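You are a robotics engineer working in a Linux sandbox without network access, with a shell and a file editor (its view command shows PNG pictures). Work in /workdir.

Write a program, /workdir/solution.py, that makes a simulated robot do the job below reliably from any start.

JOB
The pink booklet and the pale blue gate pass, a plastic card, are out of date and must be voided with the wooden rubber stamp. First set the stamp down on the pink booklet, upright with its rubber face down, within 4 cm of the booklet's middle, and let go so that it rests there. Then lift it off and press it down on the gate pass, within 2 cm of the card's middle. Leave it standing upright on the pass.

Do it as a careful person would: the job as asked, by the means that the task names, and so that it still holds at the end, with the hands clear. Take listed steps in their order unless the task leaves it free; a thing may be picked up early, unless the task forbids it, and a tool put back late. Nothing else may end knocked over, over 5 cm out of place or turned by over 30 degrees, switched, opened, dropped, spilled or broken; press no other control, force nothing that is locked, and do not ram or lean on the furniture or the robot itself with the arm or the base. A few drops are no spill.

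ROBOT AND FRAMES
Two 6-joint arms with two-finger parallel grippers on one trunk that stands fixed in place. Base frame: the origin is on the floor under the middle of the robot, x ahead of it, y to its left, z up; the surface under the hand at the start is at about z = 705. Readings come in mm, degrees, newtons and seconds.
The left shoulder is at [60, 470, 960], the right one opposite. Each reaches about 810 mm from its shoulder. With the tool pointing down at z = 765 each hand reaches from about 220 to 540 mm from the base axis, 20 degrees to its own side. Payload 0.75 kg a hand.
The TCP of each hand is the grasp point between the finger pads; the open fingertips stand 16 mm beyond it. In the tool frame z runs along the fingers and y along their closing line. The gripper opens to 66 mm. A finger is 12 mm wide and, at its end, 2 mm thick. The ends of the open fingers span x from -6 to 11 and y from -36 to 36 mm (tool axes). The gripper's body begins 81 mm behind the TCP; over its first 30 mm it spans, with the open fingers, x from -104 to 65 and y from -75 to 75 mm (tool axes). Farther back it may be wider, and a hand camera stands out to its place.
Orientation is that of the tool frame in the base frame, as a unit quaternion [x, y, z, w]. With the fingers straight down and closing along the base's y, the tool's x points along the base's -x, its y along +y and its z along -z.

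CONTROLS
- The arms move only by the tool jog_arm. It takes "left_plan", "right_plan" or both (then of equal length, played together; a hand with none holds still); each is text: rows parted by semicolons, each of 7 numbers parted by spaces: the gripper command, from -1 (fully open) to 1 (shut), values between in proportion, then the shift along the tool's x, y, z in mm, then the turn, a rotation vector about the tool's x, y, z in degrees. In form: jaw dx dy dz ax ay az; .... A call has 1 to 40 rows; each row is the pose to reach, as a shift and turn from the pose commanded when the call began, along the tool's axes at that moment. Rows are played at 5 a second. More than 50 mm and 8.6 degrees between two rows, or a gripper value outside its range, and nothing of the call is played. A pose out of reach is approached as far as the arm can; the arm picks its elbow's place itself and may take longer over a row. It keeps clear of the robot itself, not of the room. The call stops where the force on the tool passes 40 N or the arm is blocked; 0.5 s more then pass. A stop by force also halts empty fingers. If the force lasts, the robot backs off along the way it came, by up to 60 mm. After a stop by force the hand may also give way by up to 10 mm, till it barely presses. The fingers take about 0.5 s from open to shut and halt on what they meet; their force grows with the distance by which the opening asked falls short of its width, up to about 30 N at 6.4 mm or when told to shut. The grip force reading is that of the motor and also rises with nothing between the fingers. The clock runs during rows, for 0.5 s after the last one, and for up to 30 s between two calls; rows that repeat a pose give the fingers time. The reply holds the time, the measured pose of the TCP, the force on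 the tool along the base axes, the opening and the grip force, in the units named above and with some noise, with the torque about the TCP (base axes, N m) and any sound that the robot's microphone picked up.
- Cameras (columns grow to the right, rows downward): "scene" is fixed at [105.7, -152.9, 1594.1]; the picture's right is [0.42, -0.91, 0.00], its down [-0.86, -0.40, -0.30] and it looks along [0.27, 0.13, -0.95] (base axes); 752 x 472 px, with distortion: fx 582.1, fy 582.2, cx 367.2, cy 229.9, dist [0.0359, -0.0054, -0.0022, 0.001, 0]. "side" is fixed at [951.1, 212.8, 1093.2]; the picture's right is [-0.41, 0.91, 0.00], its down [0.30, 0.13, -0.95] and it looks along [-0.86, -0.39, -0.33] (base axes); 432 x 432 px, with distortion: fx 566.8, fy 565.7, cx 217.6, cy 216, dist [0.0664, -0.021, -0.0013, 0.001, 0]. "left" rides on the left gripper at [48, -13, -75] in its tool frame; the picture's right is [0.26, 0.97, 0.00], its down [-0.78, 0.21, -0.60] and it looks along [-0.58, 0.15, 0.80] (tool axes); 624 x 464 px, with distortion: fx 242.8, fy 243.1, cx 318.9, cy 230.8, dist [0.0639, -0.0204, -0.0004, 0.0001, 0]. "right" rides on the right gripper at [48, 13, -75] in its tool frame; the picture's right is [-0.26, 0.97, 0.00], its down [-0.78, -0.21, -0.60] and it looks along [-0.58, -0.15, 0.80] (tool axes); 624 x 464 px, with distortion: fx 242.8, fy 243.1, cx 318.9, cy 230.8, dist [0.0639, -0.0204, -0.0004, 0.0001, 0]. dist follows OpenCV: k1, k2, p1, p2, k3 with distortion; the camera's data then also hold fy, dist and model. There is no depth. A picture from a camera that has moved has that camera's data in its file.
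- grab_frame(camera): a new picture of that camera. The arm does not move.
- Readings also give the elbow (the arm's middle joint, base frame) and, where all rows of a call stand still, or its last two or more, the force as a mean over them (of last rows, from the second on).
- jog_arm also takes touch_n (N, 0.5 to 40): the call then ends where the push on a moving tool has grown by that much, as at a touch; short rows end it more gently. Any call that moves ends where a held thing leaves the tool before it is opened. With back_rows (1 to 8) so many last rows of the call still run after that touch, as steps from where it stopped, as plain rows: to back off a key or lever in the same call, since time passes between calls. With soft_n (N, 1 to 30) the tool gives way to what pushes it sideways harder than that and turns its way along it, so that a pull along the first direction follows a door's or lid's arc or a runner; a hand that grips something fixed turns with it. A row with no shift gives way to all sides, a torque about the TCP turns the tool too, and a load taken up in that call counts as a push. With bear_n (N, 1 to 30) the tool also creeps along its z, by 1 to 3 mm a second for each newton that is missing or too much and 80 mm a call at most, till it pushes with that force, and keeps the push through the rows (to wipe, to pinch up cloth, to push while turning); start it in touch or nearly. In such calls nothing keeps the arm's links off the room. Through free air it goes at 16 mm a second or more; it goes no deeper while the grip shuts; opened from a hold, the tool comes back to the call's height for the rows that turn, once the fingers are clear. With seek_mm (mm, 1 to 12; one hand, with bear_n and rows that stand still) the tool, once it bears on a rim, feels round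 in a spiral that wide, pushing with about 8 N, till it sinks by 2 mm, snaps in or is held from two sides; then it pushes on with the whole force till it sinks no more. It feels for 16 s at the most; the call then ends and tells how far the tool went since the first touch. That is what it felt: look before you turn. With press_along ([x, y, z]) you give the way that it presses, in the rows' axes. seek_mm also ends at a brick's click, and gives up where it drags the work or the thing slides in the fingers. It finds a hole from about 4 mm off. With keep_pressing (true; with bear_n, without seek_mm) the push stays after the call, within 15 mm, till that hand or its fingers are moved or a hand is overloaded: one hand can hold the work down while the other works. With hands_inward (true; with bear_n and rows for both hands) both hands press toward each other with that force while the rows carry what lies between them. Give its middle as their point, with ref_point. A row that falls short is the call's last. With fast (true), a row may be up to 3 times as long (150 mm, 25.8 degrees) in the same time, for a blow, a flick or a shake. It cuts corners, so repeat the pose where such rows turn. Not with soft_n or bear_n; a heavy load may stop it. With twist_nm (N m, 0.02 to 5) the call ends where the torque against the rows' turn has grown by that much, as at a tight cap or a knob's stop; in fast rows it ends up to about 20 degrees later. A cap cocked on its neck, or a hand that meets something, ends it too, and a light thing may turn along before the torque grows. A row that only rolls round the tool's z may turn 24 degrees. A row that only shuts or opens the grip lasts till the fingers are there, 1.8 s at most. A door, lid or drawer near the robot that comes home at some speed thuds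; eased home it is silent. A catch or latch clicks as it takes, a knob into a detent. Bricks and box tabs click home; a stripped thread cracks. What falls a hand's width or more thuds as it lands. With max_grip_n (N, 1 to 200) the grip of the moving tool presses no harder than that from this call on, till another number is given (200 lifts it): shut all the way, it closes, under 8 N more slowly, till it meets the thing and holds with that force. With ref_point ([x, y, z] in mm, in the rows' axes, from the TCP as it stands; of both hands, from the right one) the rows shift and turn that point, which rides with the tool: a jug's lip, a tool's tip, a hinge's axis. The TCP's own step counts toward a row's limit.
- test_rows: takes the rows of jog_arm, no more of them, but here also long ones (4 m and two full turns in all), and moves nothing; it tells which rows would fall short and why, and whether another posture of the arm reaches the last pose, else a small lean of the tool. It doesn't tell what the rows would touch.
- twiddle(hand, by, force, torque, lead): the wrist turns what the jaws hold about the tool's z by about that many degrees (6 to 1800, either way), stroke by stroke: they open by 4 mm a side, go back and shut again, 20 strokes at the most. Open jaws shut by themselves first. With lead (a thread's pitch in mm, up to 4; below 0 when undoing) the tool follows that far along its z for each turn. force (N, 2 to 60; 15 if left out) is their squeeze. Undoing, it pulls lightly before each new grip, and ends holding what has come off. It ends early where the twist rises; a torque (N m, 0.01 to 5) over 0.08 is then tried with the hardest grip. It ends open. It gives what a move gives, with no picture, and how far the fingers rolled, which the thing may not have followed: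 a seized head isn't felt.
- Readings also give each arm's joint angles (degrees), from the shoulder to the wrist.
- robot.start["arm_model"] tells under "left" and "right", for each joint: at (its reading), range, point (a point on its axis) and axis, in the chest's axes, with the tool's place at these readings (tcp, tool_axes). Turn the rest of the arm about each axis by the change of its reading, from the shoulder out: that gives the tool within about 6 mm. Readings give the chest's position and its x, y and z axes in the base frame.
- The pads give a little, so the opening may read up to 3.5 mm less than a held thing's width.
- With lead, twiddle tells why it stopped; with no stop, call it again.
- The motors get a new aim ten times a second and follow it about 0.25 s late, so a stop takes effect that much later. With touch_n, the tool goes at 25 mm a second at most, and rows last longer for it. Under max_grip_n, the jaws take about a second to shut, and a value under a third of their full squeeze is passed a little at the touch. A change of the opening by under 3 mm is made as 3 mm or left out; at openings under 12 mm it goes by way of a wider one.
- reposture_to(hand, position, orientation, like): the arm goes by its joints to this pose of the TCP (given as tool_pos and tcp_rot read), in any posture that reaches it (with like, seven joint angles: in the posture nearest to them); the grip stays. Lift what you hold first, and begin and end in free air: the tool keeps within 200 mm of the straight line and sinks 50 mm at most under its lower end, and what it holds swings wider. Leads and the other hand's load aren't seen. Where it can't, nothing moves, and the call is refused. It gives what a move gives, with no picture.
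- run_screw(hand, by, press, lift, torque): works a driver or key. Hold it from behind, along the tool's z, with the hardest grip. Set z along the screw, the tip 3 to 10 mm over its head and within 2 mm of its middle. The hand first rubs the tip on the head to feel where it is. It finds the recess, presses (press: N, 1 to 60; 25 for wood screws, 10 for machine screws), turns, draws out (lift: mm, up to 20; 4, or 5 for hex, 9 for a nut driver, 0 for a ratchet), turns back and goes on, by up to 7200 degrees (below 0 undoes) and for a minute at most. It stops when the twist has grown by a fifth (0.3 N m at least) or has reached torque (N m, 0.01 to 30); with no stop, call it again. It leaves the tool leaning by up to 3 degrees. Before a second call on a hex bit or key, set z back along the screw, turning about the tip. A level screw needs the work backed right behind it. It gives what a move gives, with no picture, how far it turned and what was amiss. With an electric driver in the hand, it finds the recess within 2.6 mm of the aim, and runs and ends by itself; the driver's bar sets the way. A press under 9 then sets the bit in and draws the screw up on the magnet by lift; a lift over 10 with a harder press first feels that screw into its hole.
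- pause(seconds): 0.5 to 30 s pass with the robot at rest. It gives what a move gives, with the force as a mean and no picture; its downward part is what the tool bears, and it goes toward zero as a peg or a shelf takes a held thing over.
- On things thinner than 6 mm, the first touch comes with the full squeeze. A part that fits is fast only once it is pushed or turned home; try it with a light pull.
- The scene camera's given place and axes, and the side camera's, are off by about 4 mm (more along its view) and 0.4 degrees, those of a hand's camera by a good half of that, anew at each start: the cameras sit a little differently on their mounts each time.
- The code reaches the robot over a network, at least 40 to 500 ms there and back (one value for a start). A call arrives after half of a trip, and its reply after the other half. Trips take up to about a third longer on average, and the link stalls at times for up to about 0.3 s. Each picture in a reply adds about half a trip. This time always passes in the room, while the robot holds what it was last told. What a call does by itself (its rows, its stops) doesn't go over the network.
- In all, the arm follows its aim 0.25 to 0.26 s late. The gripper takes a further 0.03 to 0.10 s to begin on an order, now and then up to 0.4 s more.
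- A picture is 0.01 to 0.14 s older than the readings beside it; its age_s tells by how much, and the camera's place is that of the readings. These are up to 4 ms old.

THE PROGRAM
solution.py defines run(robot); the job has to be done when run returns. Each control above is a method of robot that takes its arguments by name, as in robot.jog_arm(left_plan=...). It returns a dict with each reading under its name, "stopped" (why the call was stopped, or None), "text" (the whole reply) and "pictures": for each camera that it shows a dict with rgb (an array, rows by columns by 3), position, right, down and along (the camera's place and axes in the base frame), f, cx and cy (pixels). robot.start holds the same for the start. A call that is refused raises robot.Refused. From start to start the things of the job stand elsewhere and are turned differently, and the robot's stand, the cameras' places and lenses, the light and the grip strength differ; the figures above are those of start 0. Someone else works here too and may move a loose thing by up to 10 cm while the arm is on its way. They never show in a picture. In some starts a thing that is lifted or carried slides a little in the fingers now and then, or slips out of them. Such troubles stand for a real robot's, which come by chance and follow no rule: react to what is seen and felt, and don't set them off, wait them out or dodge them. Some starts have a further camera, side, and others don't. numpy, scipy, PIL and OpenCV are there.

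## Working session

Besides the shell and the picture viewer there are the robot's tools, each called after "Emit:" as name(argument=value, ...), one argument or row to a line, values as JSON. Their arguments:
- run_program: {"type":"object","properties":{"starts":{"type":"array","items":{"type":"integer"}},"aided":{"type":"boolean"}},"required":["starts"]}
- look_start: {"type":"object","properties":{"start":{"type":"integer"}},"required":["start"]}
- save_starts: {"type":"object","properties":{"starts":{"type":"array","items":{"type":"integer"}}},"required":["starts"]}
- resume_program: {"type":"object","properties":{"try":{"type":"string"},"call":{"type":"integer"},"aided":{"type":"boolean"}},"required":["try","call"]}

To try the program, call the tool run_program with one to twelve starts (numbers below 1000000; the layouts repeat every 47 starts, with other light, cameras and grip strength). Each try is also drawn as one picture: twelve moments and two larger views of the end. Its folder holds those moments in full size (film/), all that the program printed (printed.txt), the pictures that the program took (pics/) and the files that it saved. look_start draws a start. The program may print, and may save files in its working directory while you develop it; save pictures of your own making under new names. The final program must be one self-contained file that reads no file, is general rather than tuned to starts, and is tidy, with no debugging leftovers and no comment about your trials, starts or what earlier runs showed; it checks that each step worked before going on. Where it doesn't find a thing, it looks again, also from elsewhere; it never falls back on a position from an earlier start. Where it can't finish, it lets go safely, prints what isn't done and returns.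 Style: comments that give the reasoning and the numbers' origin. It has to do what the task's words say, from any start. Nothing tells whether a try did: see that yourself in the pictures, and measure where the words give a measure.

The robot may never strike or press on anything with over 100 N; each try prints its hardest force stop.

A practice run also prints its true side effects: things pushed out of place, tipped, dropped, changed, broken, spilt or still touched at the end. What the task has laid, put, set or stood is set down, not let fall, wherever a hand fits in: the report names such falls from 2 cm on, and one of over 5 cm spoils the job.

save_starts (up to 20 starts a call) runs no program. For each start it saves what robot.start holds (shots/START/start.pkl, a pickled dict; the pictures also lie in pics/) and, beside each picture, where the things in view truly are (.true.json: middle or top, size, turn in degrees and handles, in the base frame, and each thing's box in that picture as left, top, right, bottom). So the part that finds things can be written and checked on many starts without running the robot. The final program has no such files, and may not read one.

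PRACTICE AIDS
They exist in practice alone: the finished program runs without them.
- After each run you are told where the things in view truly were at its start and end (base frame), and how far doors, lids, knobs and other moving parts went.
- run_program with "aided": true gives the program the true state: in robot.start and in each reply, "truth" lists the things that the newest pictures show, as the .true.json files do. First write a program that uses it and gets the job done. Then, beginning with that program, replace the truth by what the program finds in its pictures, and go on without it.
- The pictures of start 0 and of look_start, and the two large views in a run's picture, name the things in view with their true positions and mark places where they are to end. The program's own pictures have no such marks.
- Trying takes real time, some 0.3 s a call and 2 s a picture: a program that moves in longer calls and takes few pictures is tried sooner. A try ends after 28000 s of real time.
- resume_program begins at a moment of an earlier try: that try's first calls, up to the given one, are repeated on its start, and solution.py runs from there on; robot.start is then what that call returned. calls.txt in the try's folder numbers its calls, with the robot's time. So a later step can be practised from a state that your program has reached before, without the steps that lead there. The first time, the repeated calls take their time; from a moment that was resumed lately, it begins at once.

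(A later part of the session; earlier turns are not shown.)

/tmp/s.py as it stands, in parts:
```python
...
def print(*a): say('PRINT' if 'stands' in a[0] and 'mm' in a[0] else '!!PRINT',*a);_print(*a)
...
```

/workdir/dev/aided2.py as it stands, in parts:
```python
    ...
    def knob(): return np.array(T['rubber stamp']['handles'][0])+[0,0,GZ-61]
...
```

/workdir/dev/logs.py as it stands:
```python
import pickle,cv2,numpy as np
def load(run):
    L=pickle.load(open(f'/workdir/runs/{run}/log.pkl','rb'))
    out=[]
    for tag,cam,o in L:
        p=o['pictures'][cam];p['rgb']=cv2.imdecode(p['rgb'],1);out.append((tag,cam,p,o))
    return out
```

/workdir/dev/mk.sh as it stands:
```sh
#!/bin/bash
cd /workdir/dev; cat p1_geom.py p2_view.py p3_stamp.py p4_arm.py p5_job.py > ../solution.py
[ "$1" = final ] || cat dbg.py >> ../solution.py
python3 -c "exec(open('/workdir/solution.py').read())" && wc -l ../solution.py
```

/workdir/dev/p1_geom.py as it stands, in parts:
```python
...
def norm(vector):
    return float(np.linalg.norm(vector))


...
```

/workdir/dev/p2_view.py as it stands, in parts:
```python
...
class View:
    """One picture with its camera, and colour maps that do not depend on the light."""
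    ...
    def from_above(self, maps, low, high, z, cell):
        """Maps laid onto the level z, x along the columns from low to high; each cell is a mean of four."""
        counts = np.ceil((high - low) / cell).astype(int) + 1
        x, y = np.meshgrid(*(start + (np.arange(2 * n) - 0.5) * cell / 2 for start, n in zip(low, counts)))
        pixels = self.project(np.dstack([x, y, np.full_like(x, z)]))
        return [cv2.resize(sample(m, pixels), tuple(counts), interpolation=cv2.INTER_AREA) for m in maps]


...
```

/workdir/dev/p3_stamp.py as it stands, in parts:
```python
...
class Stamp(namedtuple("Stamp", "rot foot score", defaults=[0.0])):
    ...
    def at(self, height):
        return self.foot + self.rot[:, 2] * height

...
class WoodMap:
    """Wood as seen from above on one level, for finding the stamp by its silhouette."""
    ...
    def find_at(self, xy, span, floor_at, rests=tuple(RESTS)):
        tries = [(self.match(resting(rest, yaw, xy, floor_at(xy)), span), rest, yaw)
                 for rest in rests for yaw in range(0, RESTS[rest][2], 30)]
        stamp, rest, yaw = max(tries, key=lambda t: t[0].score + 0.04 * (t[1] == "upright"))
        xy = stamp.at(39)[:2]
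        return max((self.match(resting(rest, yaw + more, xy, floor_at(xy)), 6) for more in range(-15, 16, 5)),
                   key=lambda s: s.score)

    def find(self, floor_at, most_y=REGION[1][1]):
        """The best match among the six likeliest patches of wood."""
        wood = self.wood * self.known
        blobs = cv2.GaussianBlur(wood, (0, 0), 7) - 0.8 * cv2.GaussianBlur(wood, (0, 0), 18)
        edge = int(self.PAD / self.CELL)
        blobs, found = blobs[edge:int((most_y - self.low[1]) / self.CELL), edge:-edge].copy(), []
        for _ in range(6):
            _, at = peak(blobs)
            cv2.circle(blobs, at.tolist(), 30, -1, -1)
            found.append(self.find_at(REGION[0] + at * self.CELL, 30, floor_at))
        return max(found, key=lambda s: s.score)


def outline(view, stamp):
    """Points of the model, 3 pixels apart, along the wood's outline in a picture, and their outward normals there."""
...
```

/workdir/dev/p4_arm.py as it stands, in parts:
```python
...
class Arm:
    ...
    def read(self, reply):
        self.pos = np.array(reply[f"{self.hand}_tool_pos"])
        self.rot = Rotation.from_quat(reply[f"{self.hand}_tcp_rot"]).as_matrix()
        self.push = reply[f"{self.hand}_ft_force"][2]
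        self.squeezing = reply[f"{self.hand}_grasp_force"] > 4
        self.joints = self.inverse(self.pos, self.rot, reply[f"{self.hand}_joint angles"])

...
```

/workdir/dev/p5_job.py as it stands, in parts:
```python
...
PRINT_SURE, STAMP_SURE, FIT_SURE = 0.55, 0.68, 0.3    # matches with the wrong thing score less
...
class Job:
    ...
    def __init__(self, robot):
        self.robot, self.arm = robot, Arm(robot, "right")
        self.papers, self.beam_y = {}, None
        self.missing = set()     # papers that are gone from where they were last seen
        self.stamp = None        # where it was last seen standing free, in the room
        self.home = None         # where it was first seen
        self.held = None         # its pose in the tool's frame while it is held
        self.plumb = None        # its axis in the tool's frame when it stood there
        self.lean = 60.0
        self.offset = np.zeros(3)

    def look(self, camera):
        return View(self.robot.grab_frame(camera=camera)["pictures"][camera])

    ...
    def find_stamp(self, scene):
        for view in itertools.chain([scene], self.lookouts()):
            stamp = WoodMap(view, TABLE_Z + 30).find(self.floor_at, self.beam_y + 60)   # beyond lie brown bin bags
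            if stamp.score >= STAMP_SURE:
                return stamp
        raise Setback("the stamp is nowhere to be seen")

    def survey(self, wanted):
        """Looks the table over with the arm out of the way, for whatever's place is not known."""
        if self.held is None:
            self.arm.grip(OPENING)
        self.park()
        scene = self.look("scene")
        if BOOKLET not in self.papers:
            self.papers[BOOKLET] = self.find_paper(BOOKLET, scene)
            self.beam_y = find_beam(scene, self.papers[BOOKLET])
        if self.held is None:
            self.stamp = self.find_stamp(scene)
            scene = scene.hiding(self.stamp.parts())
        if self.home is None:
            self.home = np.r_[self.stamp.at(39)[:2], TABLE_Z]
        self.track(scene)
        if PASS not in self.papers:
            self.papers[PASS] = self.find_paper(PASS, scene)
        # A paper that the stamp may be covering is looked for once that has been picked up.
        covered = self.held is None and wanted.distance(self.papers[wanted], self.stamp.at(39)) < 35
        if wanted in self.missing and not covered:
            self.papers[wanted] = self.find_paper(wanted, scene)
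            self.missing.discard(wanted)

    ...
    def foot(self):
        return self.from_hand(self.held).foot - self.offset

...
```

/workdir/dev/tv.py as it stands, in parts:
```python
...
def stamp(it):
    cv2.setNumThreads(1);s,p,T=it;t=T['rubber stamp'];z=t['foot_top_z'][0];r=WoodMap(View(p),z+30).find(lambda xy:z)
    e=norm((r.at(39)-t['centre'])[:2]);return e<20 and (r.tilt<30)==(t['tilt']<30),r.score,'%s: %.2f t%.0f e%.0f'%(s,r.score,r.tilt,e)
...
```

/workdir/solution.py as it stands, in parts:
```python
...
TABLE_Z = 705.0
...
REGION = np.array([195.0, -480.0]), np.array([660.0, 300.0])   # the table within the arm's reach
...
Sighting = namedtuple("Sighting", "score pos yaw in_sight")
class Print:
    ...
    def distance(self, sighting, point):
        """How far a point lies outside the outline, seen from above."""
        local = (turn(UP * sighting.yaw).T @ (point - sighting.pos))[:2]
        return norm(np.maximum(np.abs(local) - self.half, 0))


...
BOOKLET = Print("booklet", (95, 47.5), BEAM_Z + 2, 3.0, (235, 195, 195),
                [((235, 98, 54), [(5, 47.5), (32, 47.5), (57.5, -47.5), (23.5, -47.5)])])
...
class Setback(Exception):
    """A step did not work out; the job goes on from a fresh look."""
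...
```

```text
truly, parts that move: drafting machine beam slides from -420 (shut) to 20 (open) mm: 0 at the start, 0 to 0.1 on the way, 0.1 at the end; folded drafting arm protractor head turns from -45 (shut) to 45 (open) degrees: -0 at the start, -0 to -0 on the way, -0 at the end; calculator clear key slides from 0 (shut) to 3 (open) mm: -0 at the start, -0 to -0 on the way, -0 at the end; calculator zero key slides from 0 (shut) to 3 (open) mm: -0 at the start, -0 to -0 on the way, -0 at the end; calculator equals key slides from 0 (shut) to 3 (open) mm: -0 at the start, -0 to -0 on the way, -0 at the end; calculator plus key slides from 0 (shut) to 3 (open) mm: -0 at the start, -0 to -0 on the way, -0 at the end; calculator minus key slides from 0 (shut) to 3 (open) mm: -0 at the start, -0 to -0 on the way, -0 at the end; calculator one key slides from 0 (shut) to 3 (open) mm: -0 at the start, -0 to -0 on the way, -0 at the end
The stamp stands 19 mm from the middle of the booklet.
The stamp stands 4 mm from the middle of the gate pass.

start 230: the program ran to its end; ended at 93 s after 69 calls; force stops 0; side effects: none; picture: runs/030_start230/film.png
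truly, at the start (base frame, mm): rubber stamp middle [378.0, -183.0, 744.0], turned -90.0 degrees; pink booklet middle [488.0, 34.0, 756.0], turned -138.0 degrees; expired gate pass middle [388.0, -83.0, 706.0], turned 101.0 degrees; sketch book middle [518.0, 212.0, 883.0], turned -91.0 degrees; bin bag roll middle [382.0, 148.0, 738.0], turned -93.0 degrees; rural architecture book middle [524.0, 240.0, 860.0], turned -91.0 degrees; stove catalogue middle [528.0, 253.0, 858.0], turned -91.0 degrees; ironwork catalogue middle [531.0, 264.0, 855.0], turned -91.0 degrees; roof light catalogue middle [533.0, 276.0, 853.0], turned -91.0 degrees; stair catalogue middle [526.0, 288.0, 860.0], turned -91.0 degrees; magazine file middle [518.0, 253.0, 862.0], turned -91.0 degrees; casement catalogue middle [531.0, 296.0, 858.0], turned -91.0 degrees; bin bag roll tail middle [345.0, 252.0, 710.0], its own corners [[305.0, 317.0, 705.0], [299.0, 197.0, 710.0], [384.0, 192.0, 708.0], [390.0, 312.0, 705.0]], 96% lying open; filled bin bag middle [715.0, -215.0, 781.0]; drafting machine beam middle [688.0, 58.0, 740.0], slid to 0.0 (shut -420.0, open 20.0)
truly, at the end (base frame, mm): rubber stamp middle [391.0, -81.0, 745.0], turned -92.0 degrees; pink booklet middle [488.0, 35.0, 756.0], turned -138.0 degrees; expired gate pass middle [388.0, -83.0, 706.0], turned 101.0 degrees; drafting tape middle [630.0, -465.0, 714.0], turned -90.0 degrees; eraser middle [610.0, -535.0, 711.0], turned -20.0 degrees; clutch pencil middle [640.0, -620.0, 710.0], turned 2.0 degrees; clutch pencil middle [640.0, -650.0, 710.0], turned -3.0 degrees; calculator clear key middle [590.0, -717.0, 722.0], slid to -0.0 (shut 0.0, open 3.0); stair catalogue middle [526.0, 288.0, 860.0], turned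 -91.0 degrees; casement catalogue middle [531.0, 296.0, 858.0], turned -91.0 degrees; calculator one key middle [616.0, -719.0, 722.0], slid to -0.0 (shut 0.0, open 3.0); calculator zero key middle [588.0, -743.0, 722.0], slid to -0.0 (shut 0.0, open 3.0); roof light catalogue middle [533.0, 276.0, 853.0], turned -91.0 degrees; filled bin bag middle [715.0, -215.0, 781.0]; ironwork catalogue middle [531.0, 264.0, 855.0], turned -91.0 degrees; stove catalogue middle [528.0, 253.0, 858.0], turned -91.0 degrees
truly, parts that move: drafting machine beam slides from -420 (shut) to 20 (open) mm: 0 at the start, 0 to 0.1 on the way, 0.1 at the end; folded drafting arm protractor head turns from -45 (shut) to 45 (open) degrees: -0 at the start, -0 to -0 on the way, -0 at the end; drawing lamp upper arm turns from -5 (shut) to 35 (open) degrees: -0 at the start, -0 to -0 on the way, -0 at the end; calculator clear key slides from 0 (shut) to 3 (open) mm: -0 at the start, -0 to -0 on the way, -0 at the end; calculator one key slides from 0 (shut) to 3 (open) mm: -0 at the start, -0 to -0 on the way, -0 at the end; calculator zero key slides from 0 (shut) to 3 (open) mm: -0 at the start, -0 to -0 on the way, -0 at the end
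The stamp stands 16 mm from the middle of the booklet.
The stamp stands 3 mm from the middle of the gate pass.

start 231: the program ran to its end; ended at 107 s after 78 calls; force stops 0; side effects: none; picture: runs/030_start231/film.png
truly, at the start (base frame, mm): rubber stamp middle [441.0, -124.0, 744.0], turned -90.0 degrees; pink booklet middle [388.0, 34.0, 756.0], turned -138.0 degrees; expired gate pass middle [327.0, -237.0, 706.0], turned -97.0 degrees; sketch book middle [418.0, 213.0, 883.0], turned -91.0 degrees; garden catalogue middle [425.0, 226.0, 868.0], turned -91.0 degrees; rural architecture book middle [424.0, 240.0, 860.0], turned -91.0 degrees; stove catalogue middle [428.0, 253.0, 858.0], turned -91.0 degrees; ironwork catalogue middle [431.0, 264.0, 855.0], turned -91.0 degrees; magazine file middle [418.0, 253.0, 862.0], turned -91.0 degrees; roof light catalogue middle [433.0, 276.0, 853.0], turned -91.0 degrees; stair catalogue middle [426.0, 288.0, 860.0], turned -91.0 degrees; casement catalogue middle [431.0, 296.0, 858.0], turned -91.0 degrees; bin bag roll middle [282.0, 148.0, 738.0], turned -93.0 degrees; drafting machine beam middle [588.0, 59.0, 740.0], slid to 0.0 (shut -420.0, open 20.0); filled bin bag middle [615.0, -215.0, 781.0]; bin bag roll tail middle [245.0, 252.0, 710.0], its own corners [[205.0, 317.0, 705.0], [199.0, 197.0, 710.0], [284.0, 192.0, 708.0], [290.0, 312.0, 705.0]], 96% lying open
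truly, at the end (base frame, mm): rubber stamp middle [325.0, -238.0, 745.0], turned -58.0 degrees; pink booklet middle [389.0, 36.0, 756.0], turned -138.0 degrees; expired gate pass middle [327.0, -237.0, 706.0], turned -97.0 degrees; drafting tape middle [530.0, -465.0, 714.0], turned -90.0 degrees; eraser middle [510.0, -535.0, 711.0], turned -20.0 degrees; clutch pencil middle [540.0, -620.0, 710.0], turned 2.0 degrees; clutch pencil middle [540.0, -650.0, 710.0], turned -3.0 degrees; filled bin bag middle [615.0, -215.0, 781.0]; casement catalogue middle [431.0, 296.0, 858.0], turned -91.0 degrees; stair catalogue middle [426.0, 288.0, 860.0], turned -91.0 degrees; calculator clear key middle [490.0, -717.0, 722.0], slid to -0.0 (shut 0.0, open 3.0); calculator one key middle [516.0, -719.0, 722.0], slid to -0.0 (shut 0.0, open 3.0); roof light catalogue middle [433.0, 276.0, 853.0], turned -91.0 degrees; ironwork catalogue middle [431.0, 264.0, 855.0], turned -91.0 degrees; stove catalogue middle [428.0, 253.0, 858.0], turned -91.0 degrees; calculator four key middle [542.0, -721.0, 722.0], slid to -0.0 (shut 0.0, open 3.0)
truly, parts that move: drafting machine beam slides from -420 (shut) to 20 (open) mm: 0 at the start, -0.1 to 0 on the way, -0.1 at the end; folded drafting arm protractor head turns from -45 (shut) to 45 (open) degrees: -0 at the start, -0 to -0 on the way, -0 at the end; calculator clear key slides from 0 (shut) to 3 (open) mm: -0 at the start, -0 to -0 on the way, -0 at the end; calculator one key slides from 0 (shut) to 3 (open) mm: -0 at the start, -0 to -0 on the way, -0 at the end; calculator four key slides from 0 (shut) to 3 (open) mm: -0 at the start, -0 to -0 on the way, -0 at the end
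The stamp stands 20 mm from the middle of the booklet.
The stamp stands 3 mm from the middle of the gate pass.
```

```bash
cd /workdir/runs/030_start220; ls pics | grep scene.png | tr '\n' ' '; cat > /workdir/dev/pv.py <<'E'
import json,cv2,numpy as np
exec(''.join(open('/workdir/dev/'+f).read() for f in('p1_geom.py','p2_view.py','p3_stamp.py')))
def pic(path):
    p=json.load(open(path+'.json'));p['rgb']=cv2.imread(path+'.png')[...,::-1].copy();return p
E
python3 - <<'E'
exec(open('/workdir/dev/pv.py').read())
import glob
fs=sorted(glob.glob('pics/*_scene.png'))
ims=[]
for f in fs[7:11]:
    v=View(pic(f[:-4]))
    fl=lambda xy: 757 if xy[1]>60 and xy[1]<150 else 705
    s=WoodMap(v,787).find_at(np.array([385,100.]),120,fl,['upright'])
    s2=WoodMap(v,787).find_at(np.array([385,100.]),25,fl,['upright'])
    s3=WoodMap(v,735).find(fl,168)
    print(f,'wide',round(s.score,2),s.foot.round(),'narrow',round(s2.score,2),s2.foot.round(),'global',round(s3.score,2),s3.foot.round(),round(s3.tilt))
    rgb,wood,cl=v.from_above([v.rgb,v.wood,v.clear],np.array([200,-80.]),np.array([560,300.]),787,0.9)
    im=np.clip(rgb,0,255).astype(np.uint8).transpose(1,0,2)[::-1,::-1,::-1].copy()
    w=np.dstack([wood*255,wood*255,np.maximum(wood,(1-cl)*.5)*255]).astype(np.uint8).transpose(1,0,2)[::-1,::-1]
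    cv2.putText(im,f[5:8],(4,18),0,.6,(255,255,0),2);ims.append(np.vstack([im,w]))
cv2.imwrite('/workdir/dev/m2.png',np.hstack(ims))
E
```

```text
000_scene.png 005_scene.png 009_scene.png 022_scene.png 025_scene.png 029_scene.png 043_scene.png 046_scene.png 050_scene.png 053_scene.png 057_scene.png 060_scene.png 064_scene.png 067_scene.png 071_scene.png 074_scene.png 078_scene.png 081_scene.png 085_scene.png 088_scene.png 092_scene.png 095_scene.png 099_scene.png 102_scene.png 106_scene.png 109_scene.png pics/046_scene.png wide 0.74 [324. 169. 705.] narrow 0.76 [380. 102. 757.] global 0.78 [381. 102. 757.] 0
pics/050_scene.png wide 0.72 [325. 168. 705.] narrow 0.76 [380. 102. 757.] global 0.78 [381. 102. 757.] 0
pics/053_scene.png wide 0.72 [325. 168. 705.] narrow 0.76 [380. 102. 757.] global 0.78 [381. 102. 757.] 0
pics/057_scene.png wide 0.73 [324. 169. 705.] narrow 0.75 [380. 102. 757.] global 0.78 [381. 102. 757.] 0
```

View /workdir/dev/m2.png

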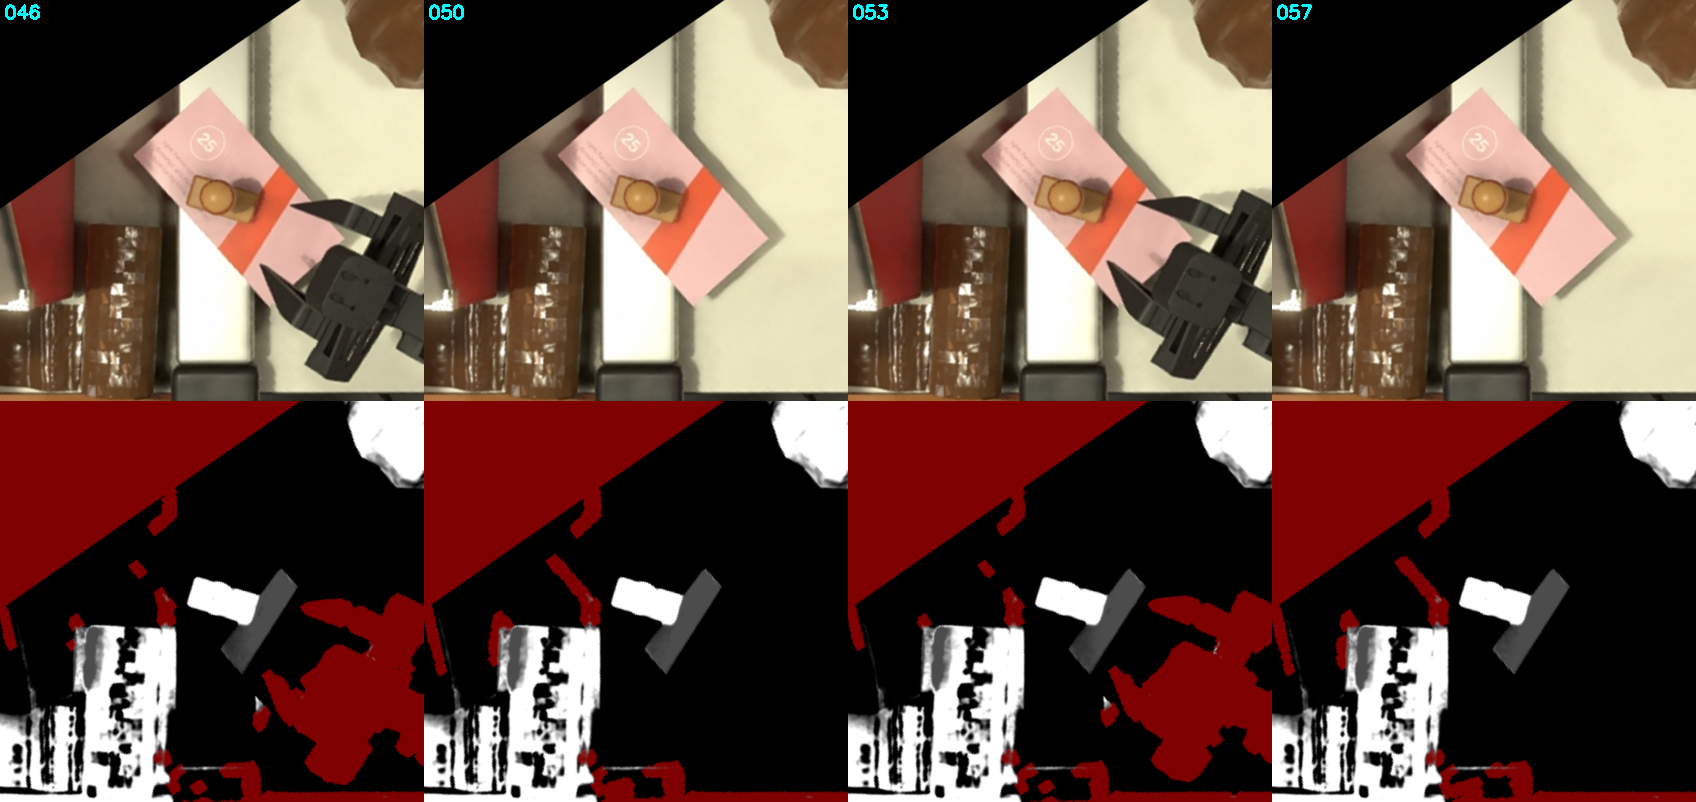

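```bash
cd /workdir/dev; cat > t5.py <<'E'
import logs,glob,os,sys
from multiprocessing import Pool
exec(''.join(open(f).read() for f in('p1_geom.py','p2_view.py','p3_stamp.py')))
cv2.setNumThreads(1)
def one(r):
    out=[]
    try: L=logs.load(r)
    except Exception as e: return out
    for t,c,p,o in L:
        S=o.get('T',{}).get('S');rd=o.get('reading',{})
        if c!='scene' or not S or S['tilt']>3 or rd.get('right_finger_gap',0)<50: continue
        ce=np.array(S['centre']);d=norm((np.array(rd['right_tool_pos'])-ce)[:2])
        fl=ce[2]-39
        w=WoodMap(View(p),fl+30)
        s=w.find_at(ce[:2],25,lambda xy:fl,['upright'])
        # an empty place the same distance from the hand
        e=w.find_at(ce[:2]+(50,-75) if fl<730 else ce[:2]+(70,0),25,lambda xy:fl,['upright'])
        out.append((r,t,d<130,fl>730,round(s.score,2),round(norm(s.at(39)[:2]-ce[:2])),round(e.score,2)))
    return out
if __name__=='__main__':
    rs=[os.path.basename(os.path.dirname(f)) for f in sorted(glob.glob('/workdir/runs/0[12]*/log.pkl'))]
    rs=[r for r in rs if r[:3]>='016']
    R=sum(Pool(4).map(one,rs),[])
    for near in (True,False):
        for high in (False,True):
            X=sorted([x for x in R if x[2]==near and x[3]==high],key=lambda x:x[4])
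            print('hand near',near,'on booklet',high,len(X),'lowest',[(x[0],x[1],x[4],x[5]) for x in X[:5]],'median',X[len(X)//2][4],'empty max',sorted(x[6] for x in X)[-4:])
E
nproc; time python3 t5.py
```

```text
2
hand near True on booklet False 98 lowest [('029_start216', '33', 0.77, 9), ('022_start122', '43', 0.78, 7), ('016_start112', '39', 0.8, 8), ('016_start114', '41', 0.8, 2), ('029_start215', '1', 0.8, 5)] median 0.83 empty max [0.4, 0.41, 0.45, 0.45]
hand near True on booklet True 49 lowest [('025_start136', '22', 0.66, 7), ('025_start135', '22', 0.73, 10), ('016_start110', '20', 0.74, 3), ('023_start170', '20', 0.74, 13), ('027_start202', '20', 0.74, 14)] median 0.77 empty max [0.34, 0.35, 0.36, 0.4]
hand near False on booklet False 101 lowest [('021_start117', '9', 0.0, 47), ('021_start117', '13', 0.0, 47), ('021_start117', '17', 0.0, 47), ('021_start117', '21', 0.0, 47), ('021_start117', '25', 0.0, 47)] median 0.83 empty max [0.44, 0.44, 0.46, 0.48]
hand near False on booklet True 25 lowest [('025_start135', '21', 0.73, 9), ('028_start214', '15', 0.73, 15), ('023_start170', '19', 0.74, 13), ('027_start202', '19', 0.74, 14), ('029_start215', '17', 0.74, 4)] median 0.77 empty max [0.29, 0.31, 0.32, 0.32]
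real	0m27.874s
user	0m47.284s
sys	0m7.222s
```

```bash
cd /workdir/dev; python3 - <<'E'
s=open('p5_job.py').read()
def rep(a,b):
    global s
    assert s.count(a)==1,a
    s=s.replace(a,b)
rep('''        scene = self.look("scene")
        seen = WoodMap(scene, self.stamp.at(30)[2]).find_at(knob[:2], 120, self.floor_at, ["upright"])
        if seen.score >= STAMP_SURE:
            if norm(seen.foot - self.stamp.foot) > 30:
                raise Setback("the stamp has been moved")
            self.stamp = seen
''','''        seen = WoodMap(self.look("scene"), self.stamp.at(30)[2]).find_at(self.stamp.foot[:2], 25, self.floor_at, ["upright"])
        # An empty place scores under 0.5. If a fresh look leads here again, the arm may just be hiding the stamp.
        self.doubted = seen.score < 0.55 and not self.doubted
        if self.doubted:
            raise Setback("the stamp is no longer where it was")
        if seen.score >= STAMP_SURE:
            self.stamp = seen
''')
rep('''        self.home = None         # where it was first seen
''','''        self.home = None         # where it was first seen
        self.doubted = False     # whether the last approach was broken off because it seemed gone
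''')
rep("find(self.floor_at, self.beam_y + 60)   # beyond lie brown bin bags","find(self.floor_at, self.beam_y + 40)   # beyond lie brown bin bags")
open('p5_job.py','w').write(s)
s=open('p3_stamp.py').read()
rep('''    def find(self, floor_at, most_y=REGION[1][1]):
        """The best match among the six likeliest patches of wood."""''','''    def find(self, floor_at, most_y):
        """The best match among the six likeliest patches of wood, up to most_y."""''')
rep('''        edge = int(self.PAD / self.CELL)
        blobs, found = blobs[edge:int((most_y - self.low[1]) / self.CELL), edge:-edge].copy(), []''','''        edge = int(self.PAD / self.CELL)
        last_row = int((most_y + 20 - self.low[1]) / self.CELL)    # a stamp on the beam looks up to 20 mm farther off
        blobs, found = blobs[edge:last_row, edge:-edge].copy(), []''')
rep('''        return max(found, key=lambda s: s.score)


def outline''','''        return max((s._replace(score=s.score * (s.at(39)[1] < most_y)) for s in found), key=lambda s: s.score)


def outline''')
open('p3_stamp.py','w').write(s)
E
./mk.sh final
cat > t6.py <<'E'
# global search on every logged picture with the arm parked and on the unaided runs' first scene pictures
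import logs,glob,os,sys
from multiprocessing import Pool
exec(open('/workdir/solution.py').read())
cv2.setNumThreads(1)
def one(r):
    out=[]
    L=logs.load(r)
    for t,c,p,o in L:
        T=o.get('T',{});rd=o.get('reading',{})
        if c!='scene' or 'S' not in T or 'B' not in T or rd.get('right_finger_gap',0)<50 or rd['right_tool_pos'][1]>-400: continue
        ce=np.array(T['S']['centre']);b=Sighting(1,np.array(T['B']['centre']),T['B']['yaw'],1)
        by=L[0][3]['T']['B']['centre'][1]+24.5
        fl=lambda xy: TABLE_Z if min(BOOKLET.distance(b,np.r_[xy,0]),max(abs(xy[1]-by)-34,0))>0 else BOOKLET.z
        s=WoodMap(View(p),735).find(fl,by+40)
        out.append((r,t,ce[2]>770,round(s.score,2),round(norm(s.at(39)[:2]-ce[:2])),round(s.tilt),T['S']['tilt']))
    return out
if __name__=='__main__':
    rs=[os.path.basename(os.path.dirname(f)) for f in sorted(glob.glob('/workdir/runs/0[12]*/log.pkl'))]
    rs=[r for r in rs if r[:3]>='016' and r!='021_start117']
    R=sum(Pool(2).map(one,rs),[])
    print(len(R));print([x for x in R if x[3]<0.72 or x[4]>20 or abs(x[5]-x[6])>30])
E
time python3 t6.py
python3 - <<'E'
import glob,re
for key in ('close#',):
    rows=[]
    for f in sorted(glob.glob('/workdir/runs/02[2-9]*/trace.txt')):
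        for l in open(f):
            m=re.search(r'close#(\d+) ([\d.]+) tilt (\d+).*inhand \[([^\]]*)\].* (\d+)$',l)
            if m and int(m[5])<12: rows.append((float(m[2]),f.split('/')[3],m[1],m[4].split()[-1]))
    rows.sort();print(len(rows),rows[:14])
E
```

```text
993 ../solution.py
161
[('021_start121', '24', np.False_, np.float64(0.65), 319, 107, 89), ('021_start121', '28', np.False_, np.float64(0.65), 319, 107, 89), ('021_start121', '32', np.False_, np.float64(0.65), 319, 107, 89), ('021_start121', '36', np.False_, np.float64(0.65), 319, 107, 89), ('024_start130', '17', np.False_, np.float64(0.7), 8, 107, 89)]
672 [(0.09, '029_start217', '39', '-3'), (0.13, '029_start215', '41', '-6'), (0.16, '029_start216', '31', '12'), (0.17, '029_start218', '31', '-27'), (0.39, '023_start151', '41', '1'), (0.39, '023_start151', '43', '0'), (0.39, '024_start132', '5', '0'), (0.41, '029_start218', '29', '-5'), (0.42, '023_start151', '39', '0'), (0.42, '024_start130', '49', '-2'), (0.42, '024_start130', '73', '-3'), (0.43, '022_start124', '38', '-3'), (0.43, '024_start130', '66', '-3'), (0.43, '024_start130', '79', '-3')]
real	1m17.896s
user	2m20.447s
sys	0m5.664s
```

```bash
cd /workdir; dev/mk.sh final; cp solution.py dev/final_v3.py
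```

```text
993 ../solution.py
```

Emit:
run_program(
  starts=[220,232,233,234,235,236,237,238,239,240,241,242],
)

```text
start 220: the program ran to its end; ended at 99 s after 79 calls; force stops 0; side effects: none; picture: runs/031_start220/film.png
truly, at the start (base frame, mm): rubber stamp middle [307.0, -143.0, 744.0], turned -90.0 degrees; pink booklet middle [388.0, 84.0, 756.0], turned -138.0 degrees; expired gate pass middle [384.0, -203.0, 706.0], turned 48.0 degrees; sketch book middle [418.0, 262.0, 883.0], turned -91.0 degrees; garden catalogue middle [425.0, 276.0, 868.0], turned -91.0 degrees; drafting tape middle [530.0, -415.0, 714.0], turned -90.0 degrees; rural architecture book middle [424.0, 290.0, 860.0], turned -91.0 degrees; bin bag roll middle [282.0, 198.0, 738.0], turned -93.0 degrees; stove catalogue middle [428.0, 303.0, 858.0], turned -91.0 degrees; eraser middle [510.0, -485.0, 711.0], turned -20.0 degrees; filled bin bag middle [615.0, -165.0, 781.0]; magazine file middle [418.0, 303.0, 862.0], turned -91.0 degrees; clutch pencil middle [540.0, -570.0, 710.0], turned 2.0 degrees; drafting machine beam middle [588.0, 108.0, 740.0], slid to 0.0 (shut -420.0, open 20.0); bin bag roll tail middle [245.0, 302.0, 710.0], its own corners [[206.0, 367.0, 705.0], [199.0, 247.0, 710.0], [284.0, 242.0, 708.0], [290.0, 362.0, 705.0]], 96% lying open; drawing lamp upper arm middle [733.0, -9.0, 1080.0], turned to -0.0 degrees (shut -5.0, open 35.0)
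truly, at the end (base frame, mm): rubber stamp middle [383.0, -202.0, 745.0], turned -120.0 degrees; pink booklet middle [389.0, 86.0, 756.0], turned -138.0 degrees; expired gate pass middle [384.0, -203.0, 706.0], turned 48.0 degrees; eraser middle [510.0, -485.0, 711.0], turned -20.0 degrees; drafting tape middle [530.0, -415.0, 714.0], turned -90.0 degrees; clutch pencil middle [540.0, -570.0, 710.0], turned 2.0 degrees; clutch pencil middle [540.0, -600.0, 710.0], turned -3.0 degrees; calculator one key middle [516.0, -669.0, 722.0], slid to -0.0 (shut 0.0, open 3.0); calculator four key middle [542.0, -671.0, 722.0], slid to -0.0 (shut 0.0, open 3.0); calculator seven key middle [568.0, -673.0, 722.0], slid to -0.0 (shut 0.0, open 3.0); sketch book middle [418.0, 262.0, 883.0], turned -91.0 degrees; stove catalogue middle [428.0, 303.0, 858.0], turned -91.0 degrees; rural architecture book middle [424.0, 290.0, 860.0], turned -91.0 degrees; calculator five key middle [540.0, -697.0, 722.0], slid to -0.0 (shut 0.0, open 3.0); garden catalogue middle [425.0, 276.0, 868.0], turned -91.0 degrees; calculator eight key middle [566.0, -699.0, 722.0], slid to -0.0 (shut 0.0, open 3.0)
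truly, parts that move: drafting machine beam slides from -420 (shut) to 20 (open) mm: 0 at the start, -0.1 to 0 on the way, -0 at the end; drawing lamp upper arm turns from -5 (shut) to 35 (open) degrees: -0 at the start, -0 to -0 on the way, -0 at the end; folded drafting arm protractor head turns from -45 (shut) to 45 (open) degrees: -0 at the start, -0 to -0 on the way, -0 at the end; calculator clear key slides from 0 (shut) to 3 (open) mm: -0 at the start, -0 to -0 on the way, -0 at the end; calculator zero key slides from 0 (shut) to 3 (open) mm: -0 at the start, -0 to -0 on the way, -0 at the end; calculator equals key slides from 0 (shut) to 3 (open) mm: -0 at the start, -0 to -0 on the way, -0 at the end; calculator three key slides from 0 (shut) to 3 (open) mm: -0 at the start, -0 to -0 on the way, -0 at the end; calculator one key slides from 0 (shut) to 3 (open) mm: -0 at the start, -0 to -0 on the way, -0 at the end
The stamp stands 14 mm from the middle of the booklet.
The stamp stands 1 mm from the middle of the gate pass.

start 232: the program ran to its end; ended at 94 s after 74 calls; force stops 0; side effects: none; picture: runs/031_start232/film.png
truly, at the start (base frame, mm): rubber stamp middle [312.0, -146.0, 744.0], turned -90.0 degrees; pink booklet middle [438.0, 84.0, 756.0], turned -138.0 degrees; expired gate pass middle [443.0, -131.0, 706.0], turned 53.0 degrees; sketch book middle [468.0, 263.0, 883.0], turned -91.0 degrees; garden catalogue middle [475.0, 276.0, 868.0], turned -91.0 degrees; rural architecture book middle [474.0, 290.0, 860.0], turned -91.0 degrees; bin bag roll middle [332.0, 198.0, 738.0], turned -93.0 degrees; stove catalogue middle [478.0, 303.0, 858.0], turned -91.0 degrees; ironwork catalogue middle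 [481.0, 314.0, 855.0], turned -91.0 degrees; roof light catalogue middle [483.0, 326.0, 853.0], turned -91.0 degrees; magazine file middle [468.0, 303.0, 862.0], turned -91.0 degrees; stair catalogue middle [476.0, 338.0, 860.0], turned -91.0 degrees; casement catalogue middle [481.0, 346.0, 858.0], turned -91.0 degrees; bin bag roll tail middle [295.0, 302.0, 710.0], its own corners [[255.0, 367.0, 705.0], [249.0, 247.0, 710.0], [334.0, 242.0, 708.0], [340.0, 362.0, 705.0]], 96% lying open; drafting machine beam middle [638.0, 109.0, 740.0], slid to 0.0 (shut -420.0, open 20.0); filled bin bag middle [665.0, -165.0, 781.0]
truly, at the end (base frame, mm): rubber stamp middle [442.0, -127.0, 745.0], turned -125.0 degrees; pink booklet middle [439.0, 85.0, 756.0], turned -138.0 degrees; expired gate pass middle [443.0, -131.0, 706.0], turned 53.0 degrees; eraser middle [560.0, -485.0, 711.0], turned -20.0 degrees; drafting tape middle [580.0, -415.0, 714.0], turned -90.0 degrees; clutch pencil middle [590.0, -570.0, 710.0], turned 2.0 degrees; clutch pencil middle [590.0, -600.0, 710.0], turned -3.0 degrees; calculator clear key middle [540.0, -667.0, 722.0], slid to -0.0 (shut 0.0, open 3.0); calculator one key middle [566.0, -669.0, 722.0], slid to -0.0 (shut 0.0, open 3.0); calculator zero key middle [538.0, -693.0, 722.0], slid to -0.0 (shut 0.0, open 3.0); stair catalogue middle [476.0, 338.0, 860.0], turned -91.0 degrees; calculator four key middle [592.0, -671.0, 722.0], slid to -0.0 (shut 0.0, open 3.0); casement catalogue middle [481.0, 346.0, 858.0], turned -91.0 degrees; calculator two key middle [564.0, -695.0, 722.0], slid to -0.0 (shut 0.0, open 3.0); sketch book middle [468.0, 263.0, 883.0], turned -91.0 degrees; roof light catalogue middle [483.0, 326.0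, 853.0], turned -91.0 degrees
truly, parts that move: drafting machine beam slides from -420 (shut) to 20 (open) mm: 0 at the start, -0.1 to 0 on the way, -0 at the end; folded drafting arm protractor head turns from -45 (shut) to 45 (open) degrees: -0 at the start, -0 to -0 on the way, -0 at the end; calculator clear key slides from 0 (shut) to 3 (open) mm: -0 at the start, -0 to -0 on the way, -0 at the end; calculator one key slides from 0 (shut) to 3 (open) mm: -0 at the start, -0 to -0 on the way, -0 at the end; calculator zero key slides from 0 (shut) to 3 (open) mm: -0 at the start, -0 to -0 on the way, -0 at the end; calculator four key slides from 0 (shut) to 3 (open) mm: -0 at the start, -0 to -0 on the way, -0 at the end; calculator two key slides from 0 (shut) to 3 (open) mm: -0 at the start, -0 to -0 on the way, -0 at the end; calculator seven key slides from 0 (shut) to 3 (open) mm: -0 at the start, -0 to -0 on the way, -0 at the end
The stamp stands 17 mm from the middle of the booklet.
The stamp stands 2 mm from the middle of the gate pass.

start 233: the program ran to its end; ended at 109 s after 77 calls; force stops 0; side effects: none; picture: runs/031_start233/film.png
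truly, at the start (base frame, mm): rubber stamp middle [321.0, -72.0, 744.0], turned -90.0 degrees; pink booklet middle [438.0, 84.0, 756.0], turned -138.0 degrees; expired gate pass middle [440.0, -160.0, 706.0], turned 83.0 degrees; sketch book middle [468.0, 262.0, 883.0], turned -91.0 degrees; rural architecture book middle [474.0, 290.0, 860.0], turned -91.0 degrees; stair catalogue middle [476.0, 338.0, 860.0], turned -91.0 degrees; magazine file middle [468.0, 303.0, 862.0], turned -91.0 degrees; bin bag roll middle [332.0, 198.0, 738.0], turned -93.0 degrees; bin bag roll tail middle [295.0, 302.0, 710.0], its own corners [[256.0, 367.0, 705.0], [249.0, 247.0, 710.0], [334.0, 242.0, 708.0], [340.0, 362.0, 705.0]], 96% lying open; drafting machine beam middle [638.0, 108.0, 740.0], slid to 0.0 (shut -420.0, open 20.0); filled bin bag middle [665.0, -165.0, 781.0]; drafting tape middle [580.0, -415.0, 714.0], turned -90.0 degrees; eraser middle [560.0, -485.0, 711.0], turned -20.0 degrees; drawing lamp upper arm middle [783.0, -9.0, 1080.0], turned to -0.0 degrees (shut -5.0, open 35.0)
truly, at the end (base frame, mm): rubber stamp middle [445.0, -158.0, 745.0], turned -124.0 degrees; pink booklet middle [438.0, 85.0, 756.0], turned -138.0 degrees; expired gate pass middle [440.0, -160.0, 706.0], turned 83.0 degrees; eraser middle [560.0, -485.0, 711.0], turned -20.0 degrees; drafting tape middle [580.0, -415.0, 714.0], turned -90.0 degrees; clutch pencil middle [590.0, -570.0, 710.0], turned 2.0 degrees; clutch pencil middle [590.0, -600.0, 710.0], turned -3.0 degrees; calculator clear key middle [540.0, -667.0, 722.0], slid to -0.0 (shut 0.0, open 3.0); calculator one key middle [566.0, -669.0, 722.0], slid to -0.0 (shut 0.0, open 3.0); stair catalogue middle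 [476.0, 338.0, 860.0], turned -91.0 degrees; calculator four key middle [592.0, -671.0, 722.0], slid to -0.0 (shut 0.0, open 3.0); sketch book middle [468.0, 262.0, 883.0], turned -91.0 degrees; calculator two key middle [564.0, -695.0, 722.0], slid to -0.0 (shut 0.0, open 3.0); rural architecture book middle [474.0, 290.0, 860.0], turned -91.0 degrees; calculator seven key middle [618.0, -673.0, 722.0], slid to -0.0 (shut 0.0, open 3.0); calculator five key middle [590.0, -697.0, 722.0], slid to -0.0 (shut 0.0, open 3.0)
truly, parts that move: drafting machine beam slides from -420 (shut) to 20 (open) mm: 0 at the start, -0.1 to 0 on the way, -0.1 at the end; drawing lamp upper arm turns from -5 (shut) to 35 (open) degrees: -0 at the start, -0 to -0 on the way, -0 at the end; folded drafting arm protractor head turns from -45 (shut) to 45 (open) degrees: -0 at the start, -0 to -0 on the way, -0 at the end; calculator plus key slides from 0 (shut) to 3 (open) mm: -0 at the start, -0 to -0 on the way, -0 at the end; calculator clear key slides from 0 (shut) to 3 (open) mm: -0 at the start, -0 to -0 on the way, -0 at the end; calculator one key slides from 0 (shut) to 3 (open) mm: -0 at the start, -0 to -0 on the way, -0 at the end; calculator four key slides from 0 (shut) to 3 (open) mm: -0 at the start, -0 to -0 on the way, -0 at the end; calculator two key slides from 0 (shut) to 3 (open) mm: -0 at the start, -0 to -0 on the way, -0 at the end
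The stamp stands 20 mm from the middle of the booklet.
The stamp stands 5 mm from the middle of the gate pass.

start 234: the program ran to its end; ended at 107 s after 81 calls; force stops 0; side effects: none; picture: runs/031_start234/film.png
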